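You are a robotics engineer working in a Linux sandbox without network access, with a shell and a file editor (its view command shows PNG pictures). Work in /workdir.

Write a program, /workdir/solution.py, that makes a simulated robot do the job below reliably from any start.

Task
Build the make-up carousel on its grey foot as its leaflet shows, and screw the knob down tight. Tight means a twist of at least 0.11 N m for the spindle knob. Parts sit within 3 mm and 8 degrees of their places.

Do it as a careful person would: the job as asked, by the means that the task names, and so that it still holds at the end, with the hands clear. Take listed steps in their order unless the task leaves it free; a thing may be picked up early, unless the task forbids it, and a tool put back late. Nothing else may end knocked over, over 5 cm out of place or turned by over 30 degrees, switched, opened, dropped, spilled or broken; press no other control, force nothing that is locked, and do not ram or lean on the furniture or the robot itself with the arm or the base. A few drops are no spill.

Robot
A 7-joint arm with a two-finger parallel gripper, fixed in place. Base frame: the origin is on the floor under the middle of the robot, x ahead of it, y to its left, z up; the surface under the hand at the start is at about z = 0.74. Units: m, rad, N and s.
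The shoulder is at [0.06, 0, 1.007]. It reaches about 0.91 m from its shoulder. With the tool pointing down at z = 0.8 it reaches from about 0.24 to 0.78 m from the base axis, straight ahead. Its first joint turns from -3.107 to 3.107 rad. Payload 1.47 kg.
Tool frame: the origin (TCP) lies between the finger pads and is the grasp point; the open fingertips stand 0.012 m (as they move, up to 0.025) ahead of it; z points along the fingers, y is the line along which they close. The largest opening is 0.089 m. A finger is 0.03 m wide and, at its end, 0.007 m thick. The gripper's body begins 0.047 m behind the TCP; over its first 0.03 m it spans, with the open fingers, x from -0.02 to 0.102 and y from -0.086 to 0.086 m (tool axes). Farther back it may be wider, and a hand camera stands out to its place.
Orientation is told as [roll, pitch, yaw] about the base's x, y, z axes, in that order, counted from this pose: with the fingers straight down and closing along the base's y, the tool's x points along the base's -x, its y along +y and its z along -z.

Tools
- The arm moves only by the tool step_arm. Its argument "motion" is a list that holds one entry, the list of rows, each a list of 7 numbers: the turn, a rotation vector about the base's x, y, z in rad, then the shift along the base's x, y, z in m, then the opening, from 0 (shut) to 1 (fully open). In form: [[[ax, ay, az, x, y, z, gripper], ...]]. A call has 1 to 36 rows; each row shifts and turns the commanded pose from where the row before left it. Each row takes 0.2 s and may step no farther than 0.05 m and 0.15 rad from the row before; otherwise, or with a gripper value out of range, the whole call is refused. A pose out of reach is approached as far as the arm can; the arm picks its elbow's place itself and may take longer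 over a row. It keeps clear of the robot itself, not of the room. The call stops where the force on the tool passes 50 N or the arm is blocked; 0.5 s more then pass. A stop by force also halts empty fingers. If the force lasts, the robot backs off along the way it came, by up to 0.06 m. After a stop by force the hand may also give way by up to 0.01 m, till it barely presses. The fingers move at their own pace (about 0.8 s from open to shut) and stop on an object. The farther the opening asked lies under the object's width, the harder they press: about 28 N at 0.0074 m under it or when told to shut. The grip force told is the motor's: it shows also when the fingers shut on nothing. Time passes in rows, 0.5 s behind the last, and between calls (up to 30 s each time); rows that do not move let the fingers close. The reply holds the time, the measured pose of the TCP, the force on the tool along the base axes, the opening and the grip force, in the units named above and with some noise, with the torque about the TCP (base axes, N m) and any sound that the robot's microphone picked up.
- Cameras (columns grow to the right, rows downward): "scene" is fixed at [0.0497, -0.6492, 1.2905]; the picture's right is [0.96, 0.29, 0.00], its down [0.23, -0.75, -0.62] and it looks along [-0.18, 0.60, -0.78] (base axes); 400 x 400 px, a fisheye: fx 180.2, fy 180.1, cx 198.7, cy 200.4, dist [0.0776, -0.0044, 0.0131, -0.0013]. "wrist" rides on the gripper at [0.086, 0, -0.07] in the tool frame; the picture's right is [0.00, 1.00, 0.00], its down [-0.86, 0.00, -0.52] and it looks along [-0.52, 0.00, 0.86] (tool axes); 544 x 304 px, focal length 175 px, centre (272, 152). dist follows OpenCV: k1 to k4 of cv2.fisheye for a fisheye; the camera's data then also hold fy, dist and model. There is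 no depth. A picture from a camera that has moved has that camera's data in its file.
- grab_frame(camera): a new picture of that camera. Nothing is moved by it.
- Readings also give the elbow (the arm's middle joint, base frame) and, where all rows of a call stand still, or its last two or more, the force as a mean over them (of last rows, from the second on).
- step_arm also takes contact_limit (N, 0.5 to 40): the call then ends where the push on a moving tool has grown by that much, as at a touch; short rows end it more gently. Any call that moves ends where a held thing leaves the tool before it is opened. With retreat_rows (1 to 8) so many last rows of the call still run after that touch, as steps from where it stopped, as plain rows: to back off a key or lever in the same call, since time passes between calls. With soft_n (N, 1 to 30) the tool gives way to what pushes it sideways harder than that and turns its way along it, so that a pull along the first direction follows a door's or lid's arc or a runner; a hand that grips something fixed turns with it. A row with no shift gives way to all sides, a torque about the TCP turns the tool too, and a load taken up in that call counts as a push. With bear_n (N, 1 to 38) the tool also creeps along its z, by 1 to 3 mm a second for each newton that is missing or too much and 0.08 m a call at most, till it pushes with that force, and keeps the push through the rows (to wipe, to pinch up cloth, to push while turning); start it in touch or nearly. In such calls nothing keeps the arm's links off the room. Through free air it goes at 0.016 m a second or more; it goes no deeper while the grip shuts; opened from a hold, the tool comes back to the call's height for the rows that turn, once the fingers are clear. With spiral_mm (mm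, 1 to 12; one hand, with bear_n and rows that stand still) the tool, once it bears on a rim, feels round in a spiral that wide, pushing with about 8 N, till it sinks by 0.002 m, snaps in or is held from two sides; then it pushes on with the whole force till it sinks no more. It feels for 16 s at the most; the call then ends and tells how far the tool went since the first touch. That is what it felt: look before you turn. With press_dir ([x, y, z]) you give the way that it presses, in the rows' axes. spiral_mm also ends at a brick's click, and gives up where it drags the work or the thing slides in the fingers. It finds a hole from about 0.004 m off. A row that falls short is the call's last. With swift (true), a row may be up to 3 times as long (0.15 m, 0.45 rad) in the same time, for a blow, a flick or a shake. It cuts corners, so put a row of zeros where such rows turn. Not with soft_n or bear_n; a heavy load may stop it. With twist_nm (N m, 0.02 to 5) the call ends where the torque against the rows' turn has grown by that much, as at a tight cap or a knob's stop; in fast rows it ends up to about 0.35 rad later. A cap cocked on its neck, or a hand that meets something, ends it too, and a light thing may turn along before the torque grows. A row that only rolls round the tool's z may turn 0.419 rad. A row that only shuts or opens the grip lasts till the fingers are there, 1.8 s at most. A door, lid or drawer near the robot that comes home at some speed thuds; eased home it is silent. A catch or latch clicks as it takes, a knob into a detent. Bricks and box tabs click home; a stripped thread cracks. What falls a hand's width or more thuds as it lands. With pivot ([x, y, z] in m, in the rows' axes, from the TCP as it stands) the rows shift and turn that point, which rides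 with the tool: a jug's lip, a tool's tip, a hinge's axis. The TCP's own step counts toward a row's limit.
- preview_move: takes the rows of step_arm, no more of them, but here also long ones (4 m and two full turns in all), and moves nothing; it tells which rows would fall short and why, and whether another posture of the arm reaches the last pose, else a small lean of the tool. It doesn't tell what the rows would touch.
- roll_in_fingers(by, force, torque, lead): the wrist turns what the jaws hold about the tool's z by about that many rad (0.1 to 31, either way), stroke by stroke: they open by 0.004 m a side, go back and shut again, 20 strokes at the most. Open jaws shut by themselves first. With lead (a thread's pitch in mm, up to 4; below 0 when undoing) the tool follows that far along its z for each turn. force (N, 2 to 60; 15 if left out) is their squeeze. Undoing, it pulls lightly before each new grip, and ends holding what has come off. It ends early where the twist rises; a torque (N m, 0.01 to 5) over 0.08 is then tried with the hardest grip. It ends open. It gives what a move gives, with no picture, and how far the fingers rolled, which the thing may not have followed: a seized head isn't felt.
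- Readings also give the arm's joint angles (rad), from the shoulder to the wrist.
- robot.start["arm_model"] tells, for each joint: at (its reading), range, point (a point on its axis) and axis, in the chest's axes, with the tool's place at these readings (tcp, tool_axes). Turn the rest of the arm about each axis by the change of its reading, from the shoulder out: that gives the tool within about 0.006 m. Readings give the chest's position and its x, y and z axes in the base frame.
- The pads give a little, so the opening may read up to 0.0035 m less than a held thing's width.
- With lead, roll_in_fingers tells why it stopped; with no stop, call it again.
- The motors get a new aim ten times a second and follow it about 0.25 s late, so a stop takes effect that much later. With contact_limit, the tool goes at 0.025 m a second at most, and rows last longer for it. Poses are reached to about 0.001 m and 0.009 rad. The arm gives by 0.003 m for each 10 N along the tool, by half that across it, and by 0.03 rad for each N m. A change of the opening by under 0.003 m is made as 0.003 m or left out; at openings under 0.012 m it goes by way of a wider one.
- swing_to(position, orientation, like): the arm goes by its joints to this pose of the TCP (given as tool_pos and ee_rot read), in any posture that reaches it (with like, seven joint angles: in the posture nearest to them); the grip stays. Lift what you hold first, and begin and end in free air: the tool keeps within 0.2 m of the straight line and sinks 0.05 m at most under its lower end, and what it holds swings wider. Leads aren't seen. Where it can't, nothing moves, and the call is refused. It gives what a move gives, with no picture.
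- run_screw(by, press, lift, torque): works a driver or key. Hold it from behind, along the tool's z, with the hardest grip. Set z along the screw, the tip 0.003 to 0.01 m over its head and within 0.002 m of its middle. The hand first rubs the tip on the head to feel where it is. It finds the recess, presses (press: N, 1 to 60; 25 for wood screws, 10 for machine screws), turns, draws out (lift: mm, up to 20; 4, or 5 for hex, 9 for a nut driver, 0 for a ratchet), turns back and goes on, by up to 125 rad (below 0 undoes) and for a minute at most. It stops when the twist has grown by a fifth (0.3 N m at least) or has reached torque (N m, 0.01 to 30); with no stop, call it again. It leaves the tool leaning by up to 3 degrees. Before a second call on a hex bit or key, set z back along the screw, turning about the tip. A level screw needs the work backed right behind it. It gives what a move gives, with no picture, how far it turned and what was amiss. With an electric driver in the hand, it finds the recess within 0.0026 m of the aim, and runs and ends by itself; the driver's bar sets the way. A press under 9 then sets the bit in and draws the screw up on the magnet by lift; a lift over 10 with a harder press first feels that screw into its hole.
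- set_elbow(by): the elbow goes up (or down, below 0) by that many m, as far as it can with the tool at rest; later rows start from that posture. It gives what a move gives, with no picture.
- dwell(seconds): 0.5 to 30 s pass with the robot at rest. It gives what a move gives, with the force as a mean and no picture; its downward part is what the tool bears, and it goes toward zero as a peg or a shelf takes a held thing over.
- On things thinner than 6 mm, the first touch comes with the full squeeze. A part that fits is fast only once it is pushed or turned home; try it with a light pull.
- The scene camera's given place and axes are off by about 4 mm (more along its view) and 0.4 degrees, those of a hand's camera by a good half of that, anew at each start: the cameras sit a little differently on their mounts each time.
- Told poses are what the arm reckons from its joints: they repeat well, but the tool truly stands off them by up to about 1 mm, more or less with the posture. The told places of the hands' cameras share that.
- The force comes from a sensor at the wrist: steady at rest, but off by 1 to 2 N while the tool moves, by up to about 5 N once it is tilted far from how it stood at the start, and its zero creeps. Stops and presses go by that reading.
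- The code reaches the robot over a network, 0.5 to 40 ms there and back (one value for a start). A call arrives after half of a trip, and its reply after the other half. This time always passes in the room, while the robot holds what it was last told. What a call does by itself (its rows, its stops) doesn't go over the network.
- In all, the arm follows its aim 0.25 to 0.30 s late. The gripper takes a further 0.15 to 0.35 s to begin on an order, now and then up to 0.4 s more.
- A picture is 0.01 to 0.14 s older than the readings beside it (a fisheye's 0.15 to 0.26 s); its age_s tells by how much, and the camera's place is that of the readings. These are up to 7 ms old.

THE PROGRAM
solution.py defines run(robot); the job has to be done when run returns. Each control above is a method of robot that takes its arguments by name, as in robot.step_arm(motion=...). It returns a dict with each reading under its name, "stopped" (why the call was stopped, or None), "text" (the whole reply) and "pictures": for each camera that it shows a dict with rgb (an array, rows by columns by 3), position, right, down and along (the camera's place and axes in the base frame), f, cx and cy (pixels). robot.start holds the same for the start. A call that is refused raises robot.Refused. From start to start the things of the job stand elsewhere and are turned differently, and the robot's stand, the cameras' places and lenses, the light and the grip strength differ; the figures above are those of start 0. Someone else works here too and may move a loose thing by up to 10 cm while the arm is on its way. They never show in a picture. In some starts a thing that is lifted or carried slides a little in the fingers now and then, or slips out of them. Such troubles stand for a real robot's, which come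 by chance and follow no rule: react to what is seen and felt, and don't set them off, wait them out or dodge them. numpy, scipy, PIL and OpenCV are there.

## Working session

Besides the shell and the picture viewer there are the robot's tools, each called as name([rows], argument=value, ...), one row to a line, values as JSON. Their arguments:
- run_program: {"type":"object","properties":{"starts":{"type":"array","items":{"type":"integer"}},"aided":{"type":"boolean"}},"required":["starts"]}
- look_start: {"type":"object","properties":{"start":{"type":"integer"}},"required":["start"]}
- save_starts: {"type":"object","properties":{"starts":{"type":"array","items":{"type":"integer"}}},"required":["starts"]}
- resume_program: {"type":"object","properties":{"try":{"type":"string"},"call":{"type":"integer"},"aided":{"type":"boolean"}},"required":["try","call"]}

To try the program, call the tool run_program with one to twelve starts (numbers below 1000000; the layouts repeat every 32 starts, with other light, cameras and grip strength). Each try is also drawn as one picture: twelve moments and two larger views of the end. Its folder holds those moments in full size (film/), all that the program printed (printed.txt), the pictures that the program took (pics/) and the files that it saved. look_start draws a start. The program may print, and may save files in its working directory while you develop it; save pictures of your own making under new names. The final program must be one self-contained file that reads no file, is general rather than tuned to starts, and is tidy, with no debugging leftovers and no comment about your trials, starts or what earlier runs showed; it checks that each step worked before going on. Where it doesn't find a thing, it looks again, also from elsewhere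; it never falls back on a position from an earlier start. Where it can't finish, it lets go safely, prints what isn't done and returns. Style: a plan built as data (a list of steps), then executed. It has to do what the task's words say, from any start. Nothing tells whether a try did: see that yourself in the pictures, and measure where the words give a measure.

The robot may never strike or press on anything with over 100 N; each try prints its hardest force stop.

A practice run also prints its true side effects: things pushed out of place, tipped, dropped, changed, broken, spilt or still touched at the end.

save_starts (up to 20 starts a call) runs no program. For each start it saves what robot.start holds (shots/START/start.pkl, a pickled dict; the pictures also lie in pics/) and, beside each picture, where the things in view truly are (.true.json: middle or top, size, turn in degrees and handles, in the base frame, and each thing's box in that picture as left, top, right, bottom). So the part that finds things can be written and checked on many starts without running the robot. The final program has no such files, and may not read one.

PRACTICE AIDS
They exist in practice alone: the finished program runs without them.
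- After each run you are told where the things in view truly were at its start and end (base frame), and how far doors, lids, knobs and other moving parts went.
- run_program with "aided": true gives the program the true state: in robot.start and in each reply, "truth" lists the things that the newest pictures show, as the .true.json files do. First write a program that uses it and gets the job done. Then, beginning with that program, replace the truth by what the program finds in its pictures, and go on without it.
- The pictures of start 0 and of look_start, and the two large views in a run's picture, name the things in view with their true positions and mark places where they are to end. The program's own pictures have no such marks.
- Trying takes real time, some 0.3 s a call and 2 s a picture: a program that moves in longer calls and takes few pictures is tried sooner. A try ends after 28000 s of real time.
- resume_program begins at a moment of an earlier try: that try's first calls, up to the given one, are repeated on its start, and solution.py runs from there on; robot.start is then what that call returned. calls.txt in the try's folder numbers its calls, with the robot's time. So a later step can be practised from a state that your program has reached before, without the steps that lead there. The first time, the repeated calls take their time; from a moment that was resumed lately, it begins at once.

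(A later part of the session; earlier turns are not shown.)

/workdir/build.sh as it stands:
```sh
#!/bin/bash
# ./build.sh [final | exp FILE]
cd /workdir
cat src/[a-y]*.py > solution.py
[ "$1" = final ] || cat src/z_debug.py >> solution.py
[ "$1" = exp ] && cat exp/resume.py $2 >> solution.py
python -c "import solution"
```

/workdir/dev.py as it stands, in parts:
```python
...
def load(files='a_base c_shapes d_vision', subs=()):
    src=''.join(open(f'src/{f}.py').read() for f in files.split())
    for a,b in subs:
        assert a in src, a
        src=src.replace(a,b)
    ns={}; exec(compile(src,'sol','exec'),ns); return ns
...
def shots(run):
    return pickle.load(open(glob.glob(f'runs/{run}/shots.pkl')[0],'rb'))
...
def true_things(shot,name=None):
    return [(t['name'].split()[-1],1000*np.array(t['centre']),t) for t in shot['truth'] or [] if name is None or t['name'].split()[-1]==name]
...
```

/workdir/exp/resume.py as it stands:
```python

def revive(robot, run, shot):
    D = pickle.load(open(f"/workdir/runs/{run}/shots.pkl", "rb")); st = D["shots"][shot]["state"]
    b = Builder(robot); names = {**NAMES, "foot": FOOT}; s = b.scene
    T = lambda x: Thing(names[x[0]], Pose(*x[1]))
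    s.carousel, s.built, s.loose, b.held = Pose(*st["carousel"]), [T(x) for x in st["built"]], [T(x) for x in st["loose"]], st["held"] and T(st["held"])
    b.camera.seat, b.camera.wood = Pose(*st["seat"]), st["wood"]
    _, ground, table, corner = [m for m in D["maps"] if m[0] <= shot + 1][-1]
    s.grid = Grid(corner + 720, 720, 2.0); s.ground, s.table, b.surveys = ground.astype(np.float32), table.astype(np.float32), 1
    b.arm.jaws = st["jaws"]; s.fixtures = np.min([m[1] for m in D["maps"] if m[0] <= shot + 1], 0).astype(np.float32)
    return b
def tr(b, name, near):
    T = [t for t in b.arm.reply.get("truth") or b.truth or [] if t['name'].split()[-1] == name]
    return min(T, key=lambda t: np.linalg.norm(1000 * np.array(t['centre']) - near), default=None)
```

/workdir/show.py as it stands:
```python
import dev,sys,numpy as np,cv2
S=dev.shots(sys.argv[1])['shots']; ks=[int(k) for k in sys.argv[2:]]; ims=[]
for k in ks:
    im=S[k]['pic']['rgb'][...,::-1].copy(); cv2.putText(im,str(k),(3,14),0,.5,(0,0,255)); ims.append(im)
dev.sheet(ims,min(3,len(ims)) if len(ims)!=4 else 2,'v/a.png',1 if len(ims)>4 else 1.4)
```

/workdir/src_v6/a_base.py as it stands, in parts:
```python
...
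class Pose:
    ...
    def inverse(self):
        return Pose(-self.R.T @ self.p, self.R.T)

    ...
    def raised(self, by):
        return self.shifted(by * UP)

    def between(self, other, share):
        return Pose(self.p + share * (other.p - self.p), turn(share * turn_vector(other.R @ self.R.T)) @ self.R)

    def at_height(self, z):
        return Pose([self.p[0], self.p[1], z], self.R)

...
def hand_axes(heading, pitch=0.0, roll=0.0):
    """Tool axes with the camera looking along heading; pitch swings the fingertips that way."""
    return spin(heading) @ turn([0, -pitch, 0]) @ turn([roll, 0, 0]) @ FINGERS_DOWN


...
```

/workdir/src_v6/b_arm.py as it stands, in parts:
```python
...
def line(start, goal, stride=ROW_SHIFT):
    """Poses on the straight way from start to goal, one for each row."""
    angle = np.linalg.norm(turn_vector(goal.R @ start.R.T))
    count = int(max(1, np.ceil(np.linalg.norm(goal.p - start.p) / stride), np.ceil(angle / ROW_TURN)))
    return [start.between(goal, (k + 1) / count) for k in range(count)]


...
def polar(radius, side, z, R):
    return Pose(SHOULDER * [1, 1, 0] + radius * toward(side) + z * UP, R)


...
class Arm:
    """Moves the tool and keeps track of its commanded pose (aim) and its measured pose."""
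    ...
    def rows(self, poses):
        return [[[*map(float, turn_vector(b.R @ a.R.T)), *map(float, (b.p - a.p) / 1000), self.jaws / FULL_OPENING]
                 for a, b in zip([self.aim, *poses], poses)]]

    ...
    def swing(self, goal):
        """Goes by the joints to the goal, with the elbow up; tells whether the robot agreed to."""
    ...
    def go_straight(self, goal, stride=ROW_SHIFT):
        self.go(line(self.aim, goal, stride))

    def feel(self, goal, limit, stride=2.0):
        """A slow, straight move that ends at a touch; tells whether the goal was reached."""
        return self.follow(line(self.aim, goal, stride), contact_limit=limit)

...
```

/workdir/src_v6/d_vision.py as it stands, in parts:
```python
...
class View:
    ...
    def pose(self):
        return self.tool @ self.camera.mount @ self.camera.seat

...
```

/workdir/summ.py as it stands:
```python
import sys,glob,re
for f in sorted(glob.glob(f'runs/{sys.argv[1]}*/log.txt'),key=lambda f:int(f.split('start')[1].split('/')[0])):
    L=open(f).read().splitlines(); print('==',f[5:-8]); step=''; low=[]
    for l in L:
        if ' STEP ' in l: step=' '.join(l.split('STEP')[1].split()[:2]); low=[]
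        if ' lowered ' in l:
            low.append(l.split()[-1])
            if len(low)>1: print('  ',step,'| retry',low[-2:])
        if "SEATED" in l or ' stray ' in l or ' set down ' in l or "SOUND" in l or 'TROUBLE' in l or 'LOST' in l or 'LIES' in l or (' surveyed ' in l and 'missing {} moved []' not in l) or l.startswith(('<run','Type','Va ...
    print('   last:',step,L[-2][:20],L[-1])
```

```bash
cd /workdir && python summ.py 042_start227 | cut -c1-170 | tail -n +31 | grep -v "stray.* 0\.[012][0-9] \[" | head -24; grep -n -A14 "STEP divider 1" runs/042_start227/log.txt | cut -c1-190
```

```text
   divider 3 | [914 #127 c621] TROUBLE the divider is not where it was || []
   divider 3 | [961 #133 c650] stray divider [427.92 421.44 742.01] 0.44 [406. 432. 743.] | err [-1.3 -0.4  0.1] mytilt 90 yaw 0 tilt 90
   divider 4 | [1108 #153 c737] set down divider [496. 410. 740.] | err [ 88. -33.  28.] mytilt 0 yaw -180 tilt 90
   cup 2 | retry ['11.60', '7.30']
   cup 3 | retry ['12.20', '12.10']
   cup 3 | retry ['12.10', '12.60']
   cup 3 | retry ['12.60', '6.50']
   cup 4 | [1720 #203 c1022] TROUBLE stopped in row 13: the held thing left the tool; the commanded pose is now the measured one || ['stopped in row 13: the held thing le
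   cup 4 | [1720 #204 c1023] LOST cup [-7.08  0.01 52.15] [122.3 353.9 984.1] 
   cup 4 | [1776 #218 c1070] surveyed missing {'cup': 1} moved [] carousel [165.26 509.65 740.  ]
   cup 4 | [1829 #221 c1083] TROUBLE no cup is to be seen || []
   cup 4 | [1888 #235 c1132] surveyed missing {'cup': 1} moved [] carousel [165.18 509.67 740.  ]
   cup 4 | [1939 #238 c1145] TROUBLE no cup is to be seen || []
   cup 4 | [1997 #252 c1194] surveyed missing {'cup': 1} moved [] carousel [165.18 509.72 740.  ]
   cup 4 | [2053 #255 c1208] TROUBLE no cup is to be seen || []
   cup 4 | [2106 #269 c1255] surveyed missing {'cup': 1} moved [] carousel [165.22 509.84 740.  ]
   cup 4 | [2159 #272 c1268] TROUBLE no cup is to be seen || []
   cup 4 | [2219 #286 c1317] surveyed missing {'cup': 1} moved [] carousel [165.27 509.77 740.  ]
   cup 4 | [2270 #289 c1330] TROUBLE no cup is to be seen || []
   cup 4 | [2328 #303 c1379] surveyed missing {'cup': 1} moved [] carousel [165.15 509.79 740.  ]
   cup 4 | [2380 #306 c1391] TROUBLE no cup is to be seen || []
   cup 4 | [2432 #320 c1437] surveyed missing {'cup': 1} moved [] carousel [165.23 509.85 740.  ]
   cup 4 | [2537 #330 c1480] TROUBLE no cup is to be seen || []
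   cup 4 | [2596 #344 c1529] surveyed missing {'cup': 1} moved [] carousel [165.26 509.87 740.  ]
98:[533 #75 c346] STEP divider 1 into its groove
99-[539 #76 c350] sight divider [353.58 582.33 745.  ] r[-0.0, 0.0, -1.803] 0.29 | err [ 2.6 -0.7 -0. ] mytilt 0 yaw -0 tilt 0
100-[541 #77 c352] sight divider [350.15 584.46 745.  ] r[0.0, -0.0, -1.794] 0.29 | err [-0.8  1.5 -0. ] mytilt 0 yaw 0 tilt 0
101-[548 #78 c356] gripped divider [ 0.32  0.07 60.  ] r[0.007, -3.138, 0.003] 0.40 | err [-0.4  1.5 -0. ] mytilt 0 yaw 0 tilt 0
102-[549 #78 c357] seat cost 1.39
103-[558 #79 c361] carousel [164.35 510.13 740.  ] r[0.0, 0.0, 2.14] 0.44 | err [-0.6 -0.9  0.5] mytilt 0 yaw 3 tilt 0
104-[565 #80 c367]   level 78.40 False 105.20 [ 0.06  0.25 -2.75] [-0.05, 0.05, 0.0]
105-[565 #80 c367] lowered 105.20
106-[570 #81 c373]   level 78.40 False 105.00 [-0.23 -0.06 -2.99] [-0.01, 0.02, 0.01]
107-[570 #81 c373] lowered 105.00
108-[576 #82 c379]   level 78.40 False 104.80 [ 0.73  0.01 -1.76] [0.03, 0.04, 0.0]
109-[576 #82 c379] lowered 104.80
110-[581 #83 c385]   level 78.40 False 105.20 [-0.29 -0.21 -2.67] [0.04, 0.08, 0.0]
111-[581 #83 c385] lowered 105.20
112-[587 #84 c391]   level 78.40 False 105.00 [-0.4  -0.51 -2.04] [0.04, 0.06, 0.0]
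```

```bash
cd /workdir && sed -n 358,370p runs/042_start227/calls.txt | cut -c1-260; cat > t40.py <<'EOF'
import dev,sys,numpy as np
S=dev.shots(sys.argv[1])['shots']
for k in map(int,sys.argv[2:]):
    r=S[k]['reply']; print(k,S[k]['tag'][1:],{q:np.round(r[q],3).tolist() for q in ('tool_pos','ee_rot','joint angles','wrist_force','opening')})
EOF
python t40.py 042_start227 79 80 81 82; python show.py 042_start227 79 80 81 90
```

```text
358 550.6 s step_arm
359 556.9 s step_arm
360 558.1 s step_arm
361 558.1 s grab_frame
362 559.9 s step_arm
363 561.3 s step_arm
364 561.3 s grab_frame
365 562.5 s step_arm
366 563.7 s step_arm
367 564.9 s step_arm
368 565.6 s step_arm
369 566.8 s step_arm
370 566.8 s grab_frame
79 ['insert', 'put_in'] {'tool_pos': [0.142, 0.55, 0.99], 'ee_rot': [0.004, -0.005, 2.094], 'joint angles': [1.487, 0.276, -0.077, 1.628, 0.028, 1.237, 2.45], 'wrist_force': [0.4, -0.1, -0.2], 'opening': 0.004}
80 ['insert', 'put_in'] {'tool_pos': [0.139, 0.55, 0.937], 'ee_rot': [-0.007, 0.002, 2.141], 'joint angles': [1.484, 0.307, -0.061, 1.737, 0.014, 1.094, 2.419], 'wrist_force': [0.1, 0.2, 2.7], 'opening': 0.004}
81 ['insert', 'put_in'] {'tool_pos': [0.138, 0.549, 0.937], 'ee_rot': [-0.005, -0.005, 2.143], 'joint angles': [1.48, 0.298, -0.058, 1.749, 0.017, 1.086, 2.416], 'wrist_force': [0.8, 0.2, 2.4], 'opening': 0.004}
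82 ['insert', 'put_in'] {'tool_pos': [0.14, 0.55, 0.937], 'ee_rot': [0.005, -0.002, 2.143], 'joint angles': [1.473, 0.311, -0.054, 1.73, 0.024, 1.103, 2.409], 'wrist_force': [-0.4, -0.2, 2.8], 'opening': 0.004}
```

View /workdir/v/a.png

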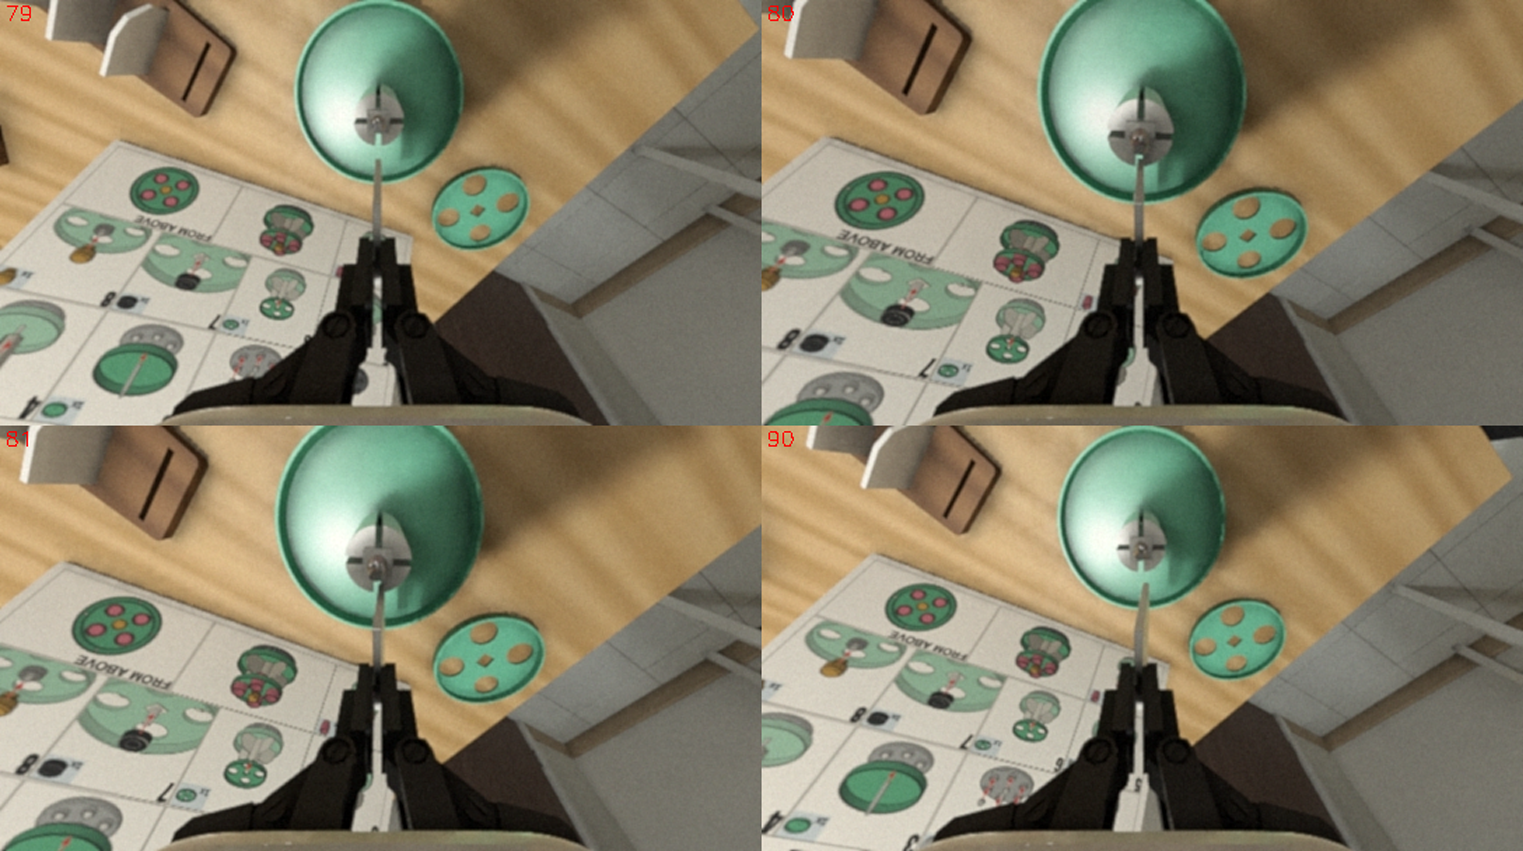

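```bash
cd /workdir && cat > t41.py <<'EOF'
import dev,sys,numpy as np
ns=dev.load('a_base')
S=dev.shots(sys.argv[1])['shots']
for k in map(int,sys.argv[3:]):
    tool=ns['tool_pose'](S[k]['reply'])
    T=dev.true_things(S[k],sys.argv[2])
    if T:
        n,c,t=min(T,key=lambda x:np.linalg.norm(x[1]-tool.p)); print(k,S[k]['tag'][1:3],'in tool',tool.inverse()(c).round(1),'tilt',t['tilt'],'yaw',t['yaw'],t.get('size'),'open',S[k]['reply']['opening'],S[k]['reply']['finger_force'])
EOF
python t41.py 042_start227 divider 78 79 80 81 82 90 98; python t41.py 042_start226 divider 85 86 87 88; sed -n '/STEP divider 1/,/STEP divider 2/p' runs/042_start226/log.txt | cut -c1-220
```

```text
78 ['take', 'fetch'] in tool [-1.2  0.8 30. ] tilt 0 yaw -103.0 [0.072, 0.004, 0.06] open 0.004 25.4
79 ['insert', 'put_in'] in tool [-2.  -1.3 50.8] tilt 0 yaw 120.0 [0.072, 0.004, 0.06] open 0.004 25.1
80 ['insert', 'put_in'] in tool [-1.6 -1.  50.2] tilt 1 yaw 123.0 [0.072, 0.004, 0.06] open 0.004 25.7
81 ['insert', 'put_in'] in tool [-1.5  0.6 50.1] tilt 2 yaw 123.0 [0.072, 0.004, 0.06] open 0.004 26.3
82 ['insert', 'put_in'] in tool [-1.6  0.5 49.8] tilt 3 yaw 123.0 [0.072, 0.004, 0.06] open 0.004 26.0
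90 ['insert', 'put_in'] in tool [-1.4  0.9 50.3] tilt 4 yaw 123.0 [0.072, 0.004, 0.06] open 0.004 25.9
98 ['insert', 'put_in'] in tool [-0.6  0.6 49.9] tilt 5 yaw 124.0 [0.072, 0.004, 0.06] open 0.004 25.8
85 ['insert', 'put_in'] in tool [ 15.8 115.3 207.8] tilt 0 yaw 174.0 [0.072, 0.004, 0.06] open 0.0396 23.9
86 ['inspect', 'put_in'] in tool [ 16.7 115.8 165. ] tilt 0 yaw 174.0 [0.072, 0.004, 0.06] open 0.0696 0.0
87 ['survey', 'recover'] in tool [-185.9  581.   271.1] tilt 0 yaw 174.0 [0.072, 0.004, 0.06] open 0.0888 0.0
88 ['survey', 'recover'] in tool [ 97.8 344.3 314.4] tilt 0 yaw 174.0 [0.072, 0.004, 0.06] open 0.0888 0.0
[581 #86 c385] STEP divider 1 into its groove
[590 #86 c387] TROUBLE a pose was out of reach || ['out of reach, approached as far as the arm can: row 27 (row 27: the arm is stretched; short by 0.012 m and 0.0 rad)']
[633 #97 c423] surveyed missing {} moved [] carousel [569.21 402.1  740.  ] r[0.0, 0.0, 1.54]
[652 #98 c427] sight divider [609.33 256.01 745.  ] r[-0.0, 0.0, 3.039] 0.32 | err [-1.7  1.  -0. ] mytilt 0 yaw 0 tilt 0
[654 #99 c429] sight divider [609.04 256.01 745.  ] r[-0.0, 0.0, 3.042] 0.37 | err [-2.  1. -0.] mytilt 0 yaw 0 tilt 0
[660 #100 c433] gripped divider [-10.4   -0.04  62.5 ] r[3.124, 0.002, 0.326] 0.39 | err [-2.  1.  0.] mytilt 0 yaw 0 tilt 0
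[662 #100 c434] seat cost 8.15
[669 #101 c438] carousel [569.24 402.37 740.  ] r[0.0, 0.0, 1.622] 0.46 | err [-0.8  1.4  0.5] mytilt 0 yaw 4 tilt 0
[678 #102 c444]   level 78.40 True 78.80 [ 0.   -0.04  0.12] [-0.09, -0.04, 0.01]
[681 #102 c446]   level 63.40 True 63.10 [ 0.07 -0.04  0.03] [-0.07, -0.02, 0.01]
[685 #102 c448]   level 26 True 26.30 [ 0.09 -0.01  0.14] [-0.07, 0.0, 0.01]
[687 #102 c450]   level 24 True 24.20 [-0.01 -0.02 -0.02] [-0.1, -0.01, 0.01]
[691 #102 c452]   level -1.00 True 0.10 [ 0.02 -0.02  0.03] [-0.09, 0.0, 0.01]
[691 #102 c452] lowered 0.10
[698 #103 c458] carousel [569.38 402.09 740.  ] r[0.0, 0.0, 1.623] 0.49 | err [-0.6  1.1  0.5] mytilt 0 yaw 0 tilt 0
[698 #103 c458] STEP divider 2 into its groove
```

```bash
cd /workdir && grep -h -B3 "out of reach" runs/042_start2{36,27,31}/log.txt | cut -c1-330; python t40.py 042_start236 55; python t40.py 042_start227 52; python t40.py 042_start231 78; sed -n '/STEP dish/,/STEP column/p' runs/042_start249/log.txt | cut -c1-180 | head -8; python t41.py 042_start249 dish 65 66 67
```

```text
[413 #54 c251] STEP dish over the spindle
   refused swing_to [-0.16  0.35  0.94] it found no way there; nothing moved
[427 #55 c256] sight dish [-84.77 388.01 740.  ] r[0.0, 0.0, -0.0] 0.66 | err [-0.8  0.  -0. ] mytilt 0 yaw 0 tilt 0
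[428 #55 c257] TROUBLE a pose was out of reach || ["out of reach, approached as far as the arm can: row 2 (row 2: the arm would meet the robot's body; short by 0.033 m and 0.0 rad)"]
--
[379 #51 c237] carousel [164.88 510.28 740.  ] r[-0.0, 0.0, -0.316] 0.24 | err [-1.1  0.3 -0. ] mytilt 0 yaw -0 tilt 0
[379 #51 c237] STEP dish over the spindle
[386 #52 c241] sight dish [-50.66 375.13 740.  ] r[0.0, 0.0, -0.0] 0.51 | err [-0.7 -0.9 -0. ] mytilt 0 yaw 0 tilt 0
[388 #52 c242] TROUBLE a pose was out of reach || ["out of reach, approached as far as the arm can: row 4 (row 4: the arm would meet the robot's body; short by 0.033 m and 0.0 rad)"]
--
[630 #77 c384] sight divider [459.78 554.32 745.  ] r[0.0, -0.0, -1.511] 0.33 | err [-0.2  0.3  0. ] mytilt 0 yaw 0 tilt 0
[636 #78 c388] gripped divider [-0.52  0.04 60.5 ] r[-0.005, 3.137, -0.0] 0.43 | err [-1.1  0.4  0. ] mytilt 0 yaw 0 tilt 0
[638 #78 c389] seat cost 1.15
[642 #78 c391] TROUBLE a pose was out of reach || ['out of reach, approached as far as the arm can: row 3 (row 3: joint 4 at its end (1 is at the shoulder); short by 0.004 m and 0.017 rad)']
55 ['take', 'fetch', 'put_in'] {'tool_pos': [-0.156, 0.346, 0.901], 'ee_rot': [0.0, 0.002, -1.049], 'joint angles': [2.974, -0.178, -0.829, 2.372, -0.168, 0.895, 0.166], 'wrist_force': [0.4, -0.1, -0.3], 'opening': 0.018}
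52 ['take', 'fetch', 'put_in'] {'tool_pos': [-0.122, 0.334, 0.901], 'ee_rot': [-0.003, -0.002, -1.047], 'joint angles': [2.047, -0.208, 0.021, 2.463, 0.01, 0.888, -0.033], 'wrist_force': [0.1, 0.4, 0.2], 'opening': 0.018}
78 ['take', 'fetch', 'put_in'] {'tool_pos': [0.46, 0.555, 0.806], 'ee_rot': [0.0, 0.005, -1.508], 'joint angles': [0.916, 0.934, 0.049, 1.112, -0.042, 1.094, -0.668], 'wrist_force': [0.2, 0.9, -0.2], 'opening': 0.004}
[422 #64 c274] STEP dish over the spindle
[435 #65 c279] sight dish [-29.54 371.61 740.  ] r[-0.0, 0.0, -0.0] 0.70 | err [0.5 0.6 0. ] mytilt 0 yaw 0 tilt 0
[438 #66 c281] sight dish [-29.51 371.48 740.  ] r[-0.0, -0.0, -0.0] 0.70 | err [0.5 0.5 0. ] mytilt 0 yaw 0 tilt 0
[443 #66 c284] TROUBLE the dish is not in the fingers || []
[443 #67 c285] LOST dish [-0.97 83.67 61.95] r[1.572, 2.716, -0.003] [-102.3  330.6  802.2] r[-1.572, -2.716, 0.003] 
[487 #73 c313] stray dish [-29.59 371.81 740.  ] r[0.0, 0.0, 1.131] 0.72 [-41.51 311.48 743.  ] | err [0.4 0.8 0. ] mytilt 0 yaw 0 tilt 0
   refused swing_to [-0.15  0.32  1.07] it found no way there; nothing moved
[526 #84 c347] surveyed missing {} moved [] carousel [172.49 457.96 740.  ] r[0.0, 0.0, 0.032]
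65 ['take', 'fetch'] in tool [  0.7  84.8 149.4] tilt 0 yaw 9.0 [0.17, 0.17, 0.024] open 0.0177 0.0
66 ['take', 'fetch'] in tool [ 0.1 82.7 50.1] tilt 0 yaw 9.0 [0.17, 0.17, 0.024] open 0.0177 0.1
67 ['recover'] in tool [-1.1 83.  49.9] tilt 0 yaw 9.0 [0.17, 0.17, 0.024] open 0.0 22.5
```

```bash
cd /workdir && cat > exp/body.py <<'EOF'
def _run(robot):
    arm = Arm(robot); arm.jaws = 18.0
    print(arm.pose.p)
    r = robot.preview_move(motion=arm.rows(line(arm.aim, arm.aim.raised(-30), 3.0))); print(r["text"][:600])
    arm.feel(arm.aim.raised(-30), 5.0, 3.0); print(arm.pose.p, arm.reply["text"][:500])
    arm.aim = arm.pose
    arm.go_straight(arm.aim.raised(200))
    out = {}
    for side in (-100, -70, -30, 0, 30, 70, 90, 105, 120, 135):
        a = np.radians(side)
        arm.swing(polar(450, a, 1070, hand_axes(a + np.pi)))
        row = []
        for tw in (np.pi, 0.5 * np.pi, 0.2):
            got = None
            for radius in range(460, 160, -20):
                top = polar(radius, a, 1000, hand_axes(a + tw))
                way = [arm.aim.between(top, 0.5), top, top.at_height(765)]
                t = robot.preview_move(motion=arm.rows(way))["text"]
                if "short by" in t: got = (radius, "B" if "body" in t else "j"); break
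            row.append(got)
        print(side, row)
EOF
./build.sh exp exp/body.py
```

```text
(no output)
```

resume_program(try="042_start249", call=282)

```text
start 249: the program ran to its end; ended at 468 s after 308 calls; force stops 0; side effects: none; picture: runs/043_start249/film.png
truly, at the start (base frame, m): carousel foot middle [0.172, 0.458, 0.812], turned 2.0 degrees; turntable dish middle [-0.03, 0.371, 0.752], turned 9.0 degrees; grooved column middle [0.173, 0.581, 0.785], turned -111.0 degrees; dish divider middle [0.33, 0.557, 0.775], turned -88.0 degrees; dish divider middle [0.37, 0.558, 0.775], turned -88.0 degrees; dish divider middle [0.41, 0.56, 0.775], turned -88.0 degrees; dish divider middle [0.45, 0.561, 0.775], turned -88.0 degrees; cup deck middle [-0.02, 0.564, 0.748], turned 0.0 degrees; brush cup middle [0.186, 0.307, 0.762], turned -68.0 degrees; brush cup middle [0.544, 0.511, 0.762], turned -32.0 degrees; brush cup middle [0.356, 0.454, 0.762], turned -58.0 degrees; brush cup middle [0.513, 0.693, 0.762], turned 69.0 degrees; bearing ball middle [0.273, 0.563, 0.748], turned -29.0 degrees; bearing ball middle [0.291, 0.426, 0.748], turned 70.0 degrees; bearing ball middle [0.546, 0.443, 0.748], turned -99.0 degrees; bearing ball middle [0.483, 0.476, 0.748], turned 135.0 degrees
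truly, at the end (base frame, m): carousel foot middle [0.172, 0.458, 0.812], turned 2.0 degrees; turntable dish middle [-0.03, 0.371, 0.752], turned 9.0 degrees; grooved column middle [0.173, 0.581, 0.785], turned -111.0 degrees; dish divider middle [0.33, 0.557, 0.775], turned -88.0 degrees; dish divider middle [0.37, 0.558, 0.775], turned -88.0 degrees; dish divider middle [0.41, 0.56, 0.775], turned -88.0 degrees; dish divider middle [0.45, 0.561, 0.775], turned -88.0 degrees; cup deck middle [-0.02, 0.564, 0.748], turned 0.0 degrees; brush cup middle [0.186, 0.307, 0.762], turned -68.0 degrees; brush cup middle [0.632, 0.479, 0.762], turned -32.0 degrees; brush cup middle [0.356, 0.454, 0.762], turned -58.0 degrees; brush cup middle [0.513, 0.693, 0.762], turned 69.0 degrees; bearing ball middle [0.124, 0.456, 0.76], turned -28.0 degrees; bearing ball middle [0.221, 0.459, 0.76], turned -169.0 degrees; bearing ball middle [0.196, 0.5, 0.76], turned 98.0 degrees; bearing ball middle [0.147, 0.498, 0.76], turned -2.0 degrees
[-101.8  329.9  802.3]
every row is in reach
[-102.1  330.4  786.8] clock: 444.3
tool_pos: [-0.1021, 0.3304, 0.7868]
ee_rot: [0.0, 0.0, -1.051]
wrist_force: [0.0, 0.1, 0.1]
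torque: [-0.04, 0.0, 0.01]
opening: 0.0177
finger_force: 0.0
joint angles: [2.007, 0.03, 0.019, 2.616, 0.0, 0.494, -0.065]
elbow: [0.033, 0.055, 1.298]
joints allow a turn about the tool's z of: [0.349, -2.967]
chest position: [0.0, -0.0001, 1.0071]
chest axes: [[1.0, 0.0, 0.0], [0.0, 1.0, 0.0], [0.0, 0.0, 1.0]]
stops so far: 1
stopped in row 8: the arm was blocked (arm near the robot's body)
-100 [(460, 'B'), (460, 'B'), (460, 'B')]
-70 [None, (180, 'B'), (200, 'B')]
-30 [None, (180, 'B'), (220, 'B')]
0 [None, (180, 'B'), (200, 'B')]
30 [None, (180, 'B'), (200, 'B')]
70 [(240, 'B'), (240, 'B'), (240, 'B')]
90 [(220, 'B'), (220, 'B'), (220, 'B')]
105 [(240, 'B'), (240, 'B'), (240, 'B')]
120 [(460, 'B'), (460, 'B'), (460, 'B')]
135 [(460, 'B'), (460, 'B'), (460, 'B')]
```

View /workdir/runs/042_start249/film.png

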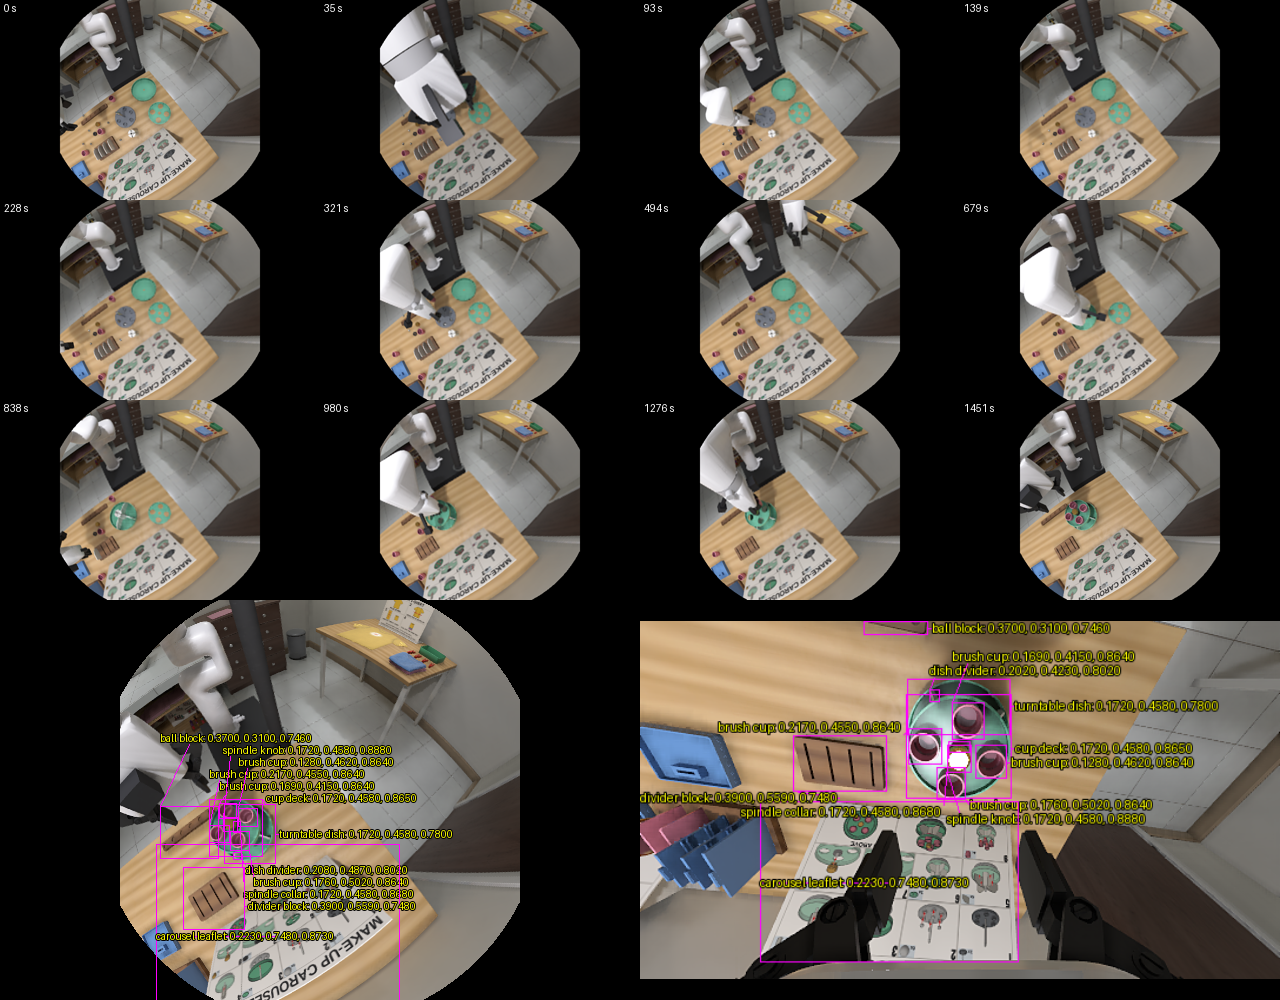

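```bash
cd /workdir && sed -n 279,287p runs/042_start249/calls.txt; sed -n 281,287p runs/043_start249/calls.txt; cat > exp/body.py <<'EOF'
def _run(robot):
    arm = Arm(robot); arm.jaws = 18.0
    print(arm.pose.p, robot.start["text"][-420:])
    arm.go_straight(arm.aim.raised(200))
    for side in (95, 100, 105, 110, 115, 120, 125, -100, -115, -125):
        a = np.radians(side)
        arm.swing(polar(500, np.sign(a) * 1.4, 1000, hand_axes(np.sign(a) * 1.4 + np.pi)))
        row = []
        for tw in (np.pi, 0.6 * np.pi, 1.4 * np.pi):
            got = ""
            for radius in range(250, 560, 50):
                far = polar(550, a, 1000, hand_axes(a + np.pi)); top = polar(radius, a, 1000, hand_axes(a + tw))
                t = robot.preview_move(motion=arm.rows([far, top, top.at_height(765)]))["text"]
                got += "." if "short by" not in t else "B" if "body" in t else "j"
            row.append(got)
        print(side, row)
EOF
./build.sh exp exp/body.py
```

```text
279 435.1 s grab_frame
280 437.6 s step_arm
281 437.6 s grab_frame
282 438.8 s step_arm
283 441.6 s step_arm
284 443.1 s step_arm
285 443.2 s grab_frame
286 444.8 s step_arm
287 446.3 s step_arm
281 440.1 s grab_frame
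282 441.6 s step_arm
283 441.6 s preview_move
284 444.3 s step_arm
285 446.3 s step_arm
286 446.3 s preview_move
287 446.4 s preview_move
```

resume_program(try="042_start249", call=283)

```text
start 249: the program ran to its end; ended at 465 s after 221 calls; force stops 0; side effects: none; picture: runs/044_start249/film.png
truly, at the start (base frame, m): carousel foot middle [0.172, 0.458, 0.812], turned 2.0 degrees; turntable dish middle [-0.03, 0.371, 0.752], turned 9.0 degrees; grooved column middle [0.173, 0.581, 0.785], turned -111.0 degrees; dish divider middle [0.33, 0.557, 0.775], turned -88.0 degrees; dish divider middle [0.37, 0.558, 0.775], turned -88.0 degrees; dish divider middle [0.41, 0.56, 0.775], turned -88.0 degrees; dish divider middle [0.45, 0.561, 0.775], turned -88.0 degrees; cup deck middle [-0.02, 0.564, 0.748], turned 0.0 degrees; brush cup middle [0.186, 0.307, 0.762], turned -68.0 degrees; brush cup middle [0.544, 0.511, 0.762], turned -32.0 degrees; brush cup middle [0.356, 0.454, 0.762], turned -58.0 degrees; brush cup middle [0.513, 0.693, 0.762], turned 69.0 degrees; bearing ball middle [0.273, 0.563, 0.748], turned -29.0 degrees; bearing ball middle [0.291, 0.426, 0.748], turned 70.0 degrees; bearing ball middle [0.546, 0.443, 0.748], turned -99.0 degrees; bearing ball middle [0.483, 0.476, 0.748], turned 135.0 degrees
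truly, at the end (base frame, m): carousel foot middle [0.172, 0.458, 0.812], turned 2.0 degrees; turntable dish middle [-0.03, 0.371, 0.752], turned 9.0 degrees; grooved column middle [0.173, 0.581, 0.785], turned -111.0 degrees; dish divider middle [0.33, 0.557, 0.775], turned -88.0 degrees; dish divider middle [0.37, 0.558, 0.775], turned -88.0 degrees; dish divider middle [0.41, 0.56, 0.775], turned -88.0 degrees; dish divider middle [0.45, 0.561, 0.775], turned -88.0 degrees; cup deck middle [-0.02, 0.564, 0.748], turned 0.0 degrees; brush cup middle [0.186, 0.307, 0.762], turned -68.0 degrees; brush cup middle [0.632, 0.479, 0.762], turned -32.0 degrees; brush cup middle [0.356, 0.454, 0.762], turned -58.0 degrees; brush cup middle [0.513, 0.693, 0.762], turned 69.0 degrees; spindle collar middle [0.421, 0.433, 0.745], turned 173.0 degrees; spindle knob middle [0.364, 0.393, 0.753], turned 83.0 degrees
[-102.1  330.4  787.1] .01]
opening: 0.0177
finger_force: 0.0
joint angles: [2.009, 0.03, 0.019, 2.616, 0.0, 0.496, -0.065]
elbow: [0.0332, 0.0551, 1.2978]
joints allow a turn about the tool's z of: [1.047, -2.967]
chest position: [0.0, -0.0001, 1.0071]
chest axes: [[1.0, 0.0, 0.0], [0.0, 1.0, 0.0], [0.0, 0.0, 1.0]]
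stops so far: 1
stopped in row 8: the arm was blocked (arm near the robot's body); the commanded pose is now the measured one
95 ['.......', '.......', '.......']
100 ['.......', '.......', '.......']
105 ['.......', '.......', '.......']
110 ['B......', 'B......', '.......']
115 ['B......', 'B......', 'B......']
120 ['B......', 'B......', 'B......']
125 ['BB.....', 'BB.....', 'BB.....']
-100 ['.......', '.......', '.......']
-115 ['.......', '.......', '.......']
-125 ['.......', '.......', '.......']
```

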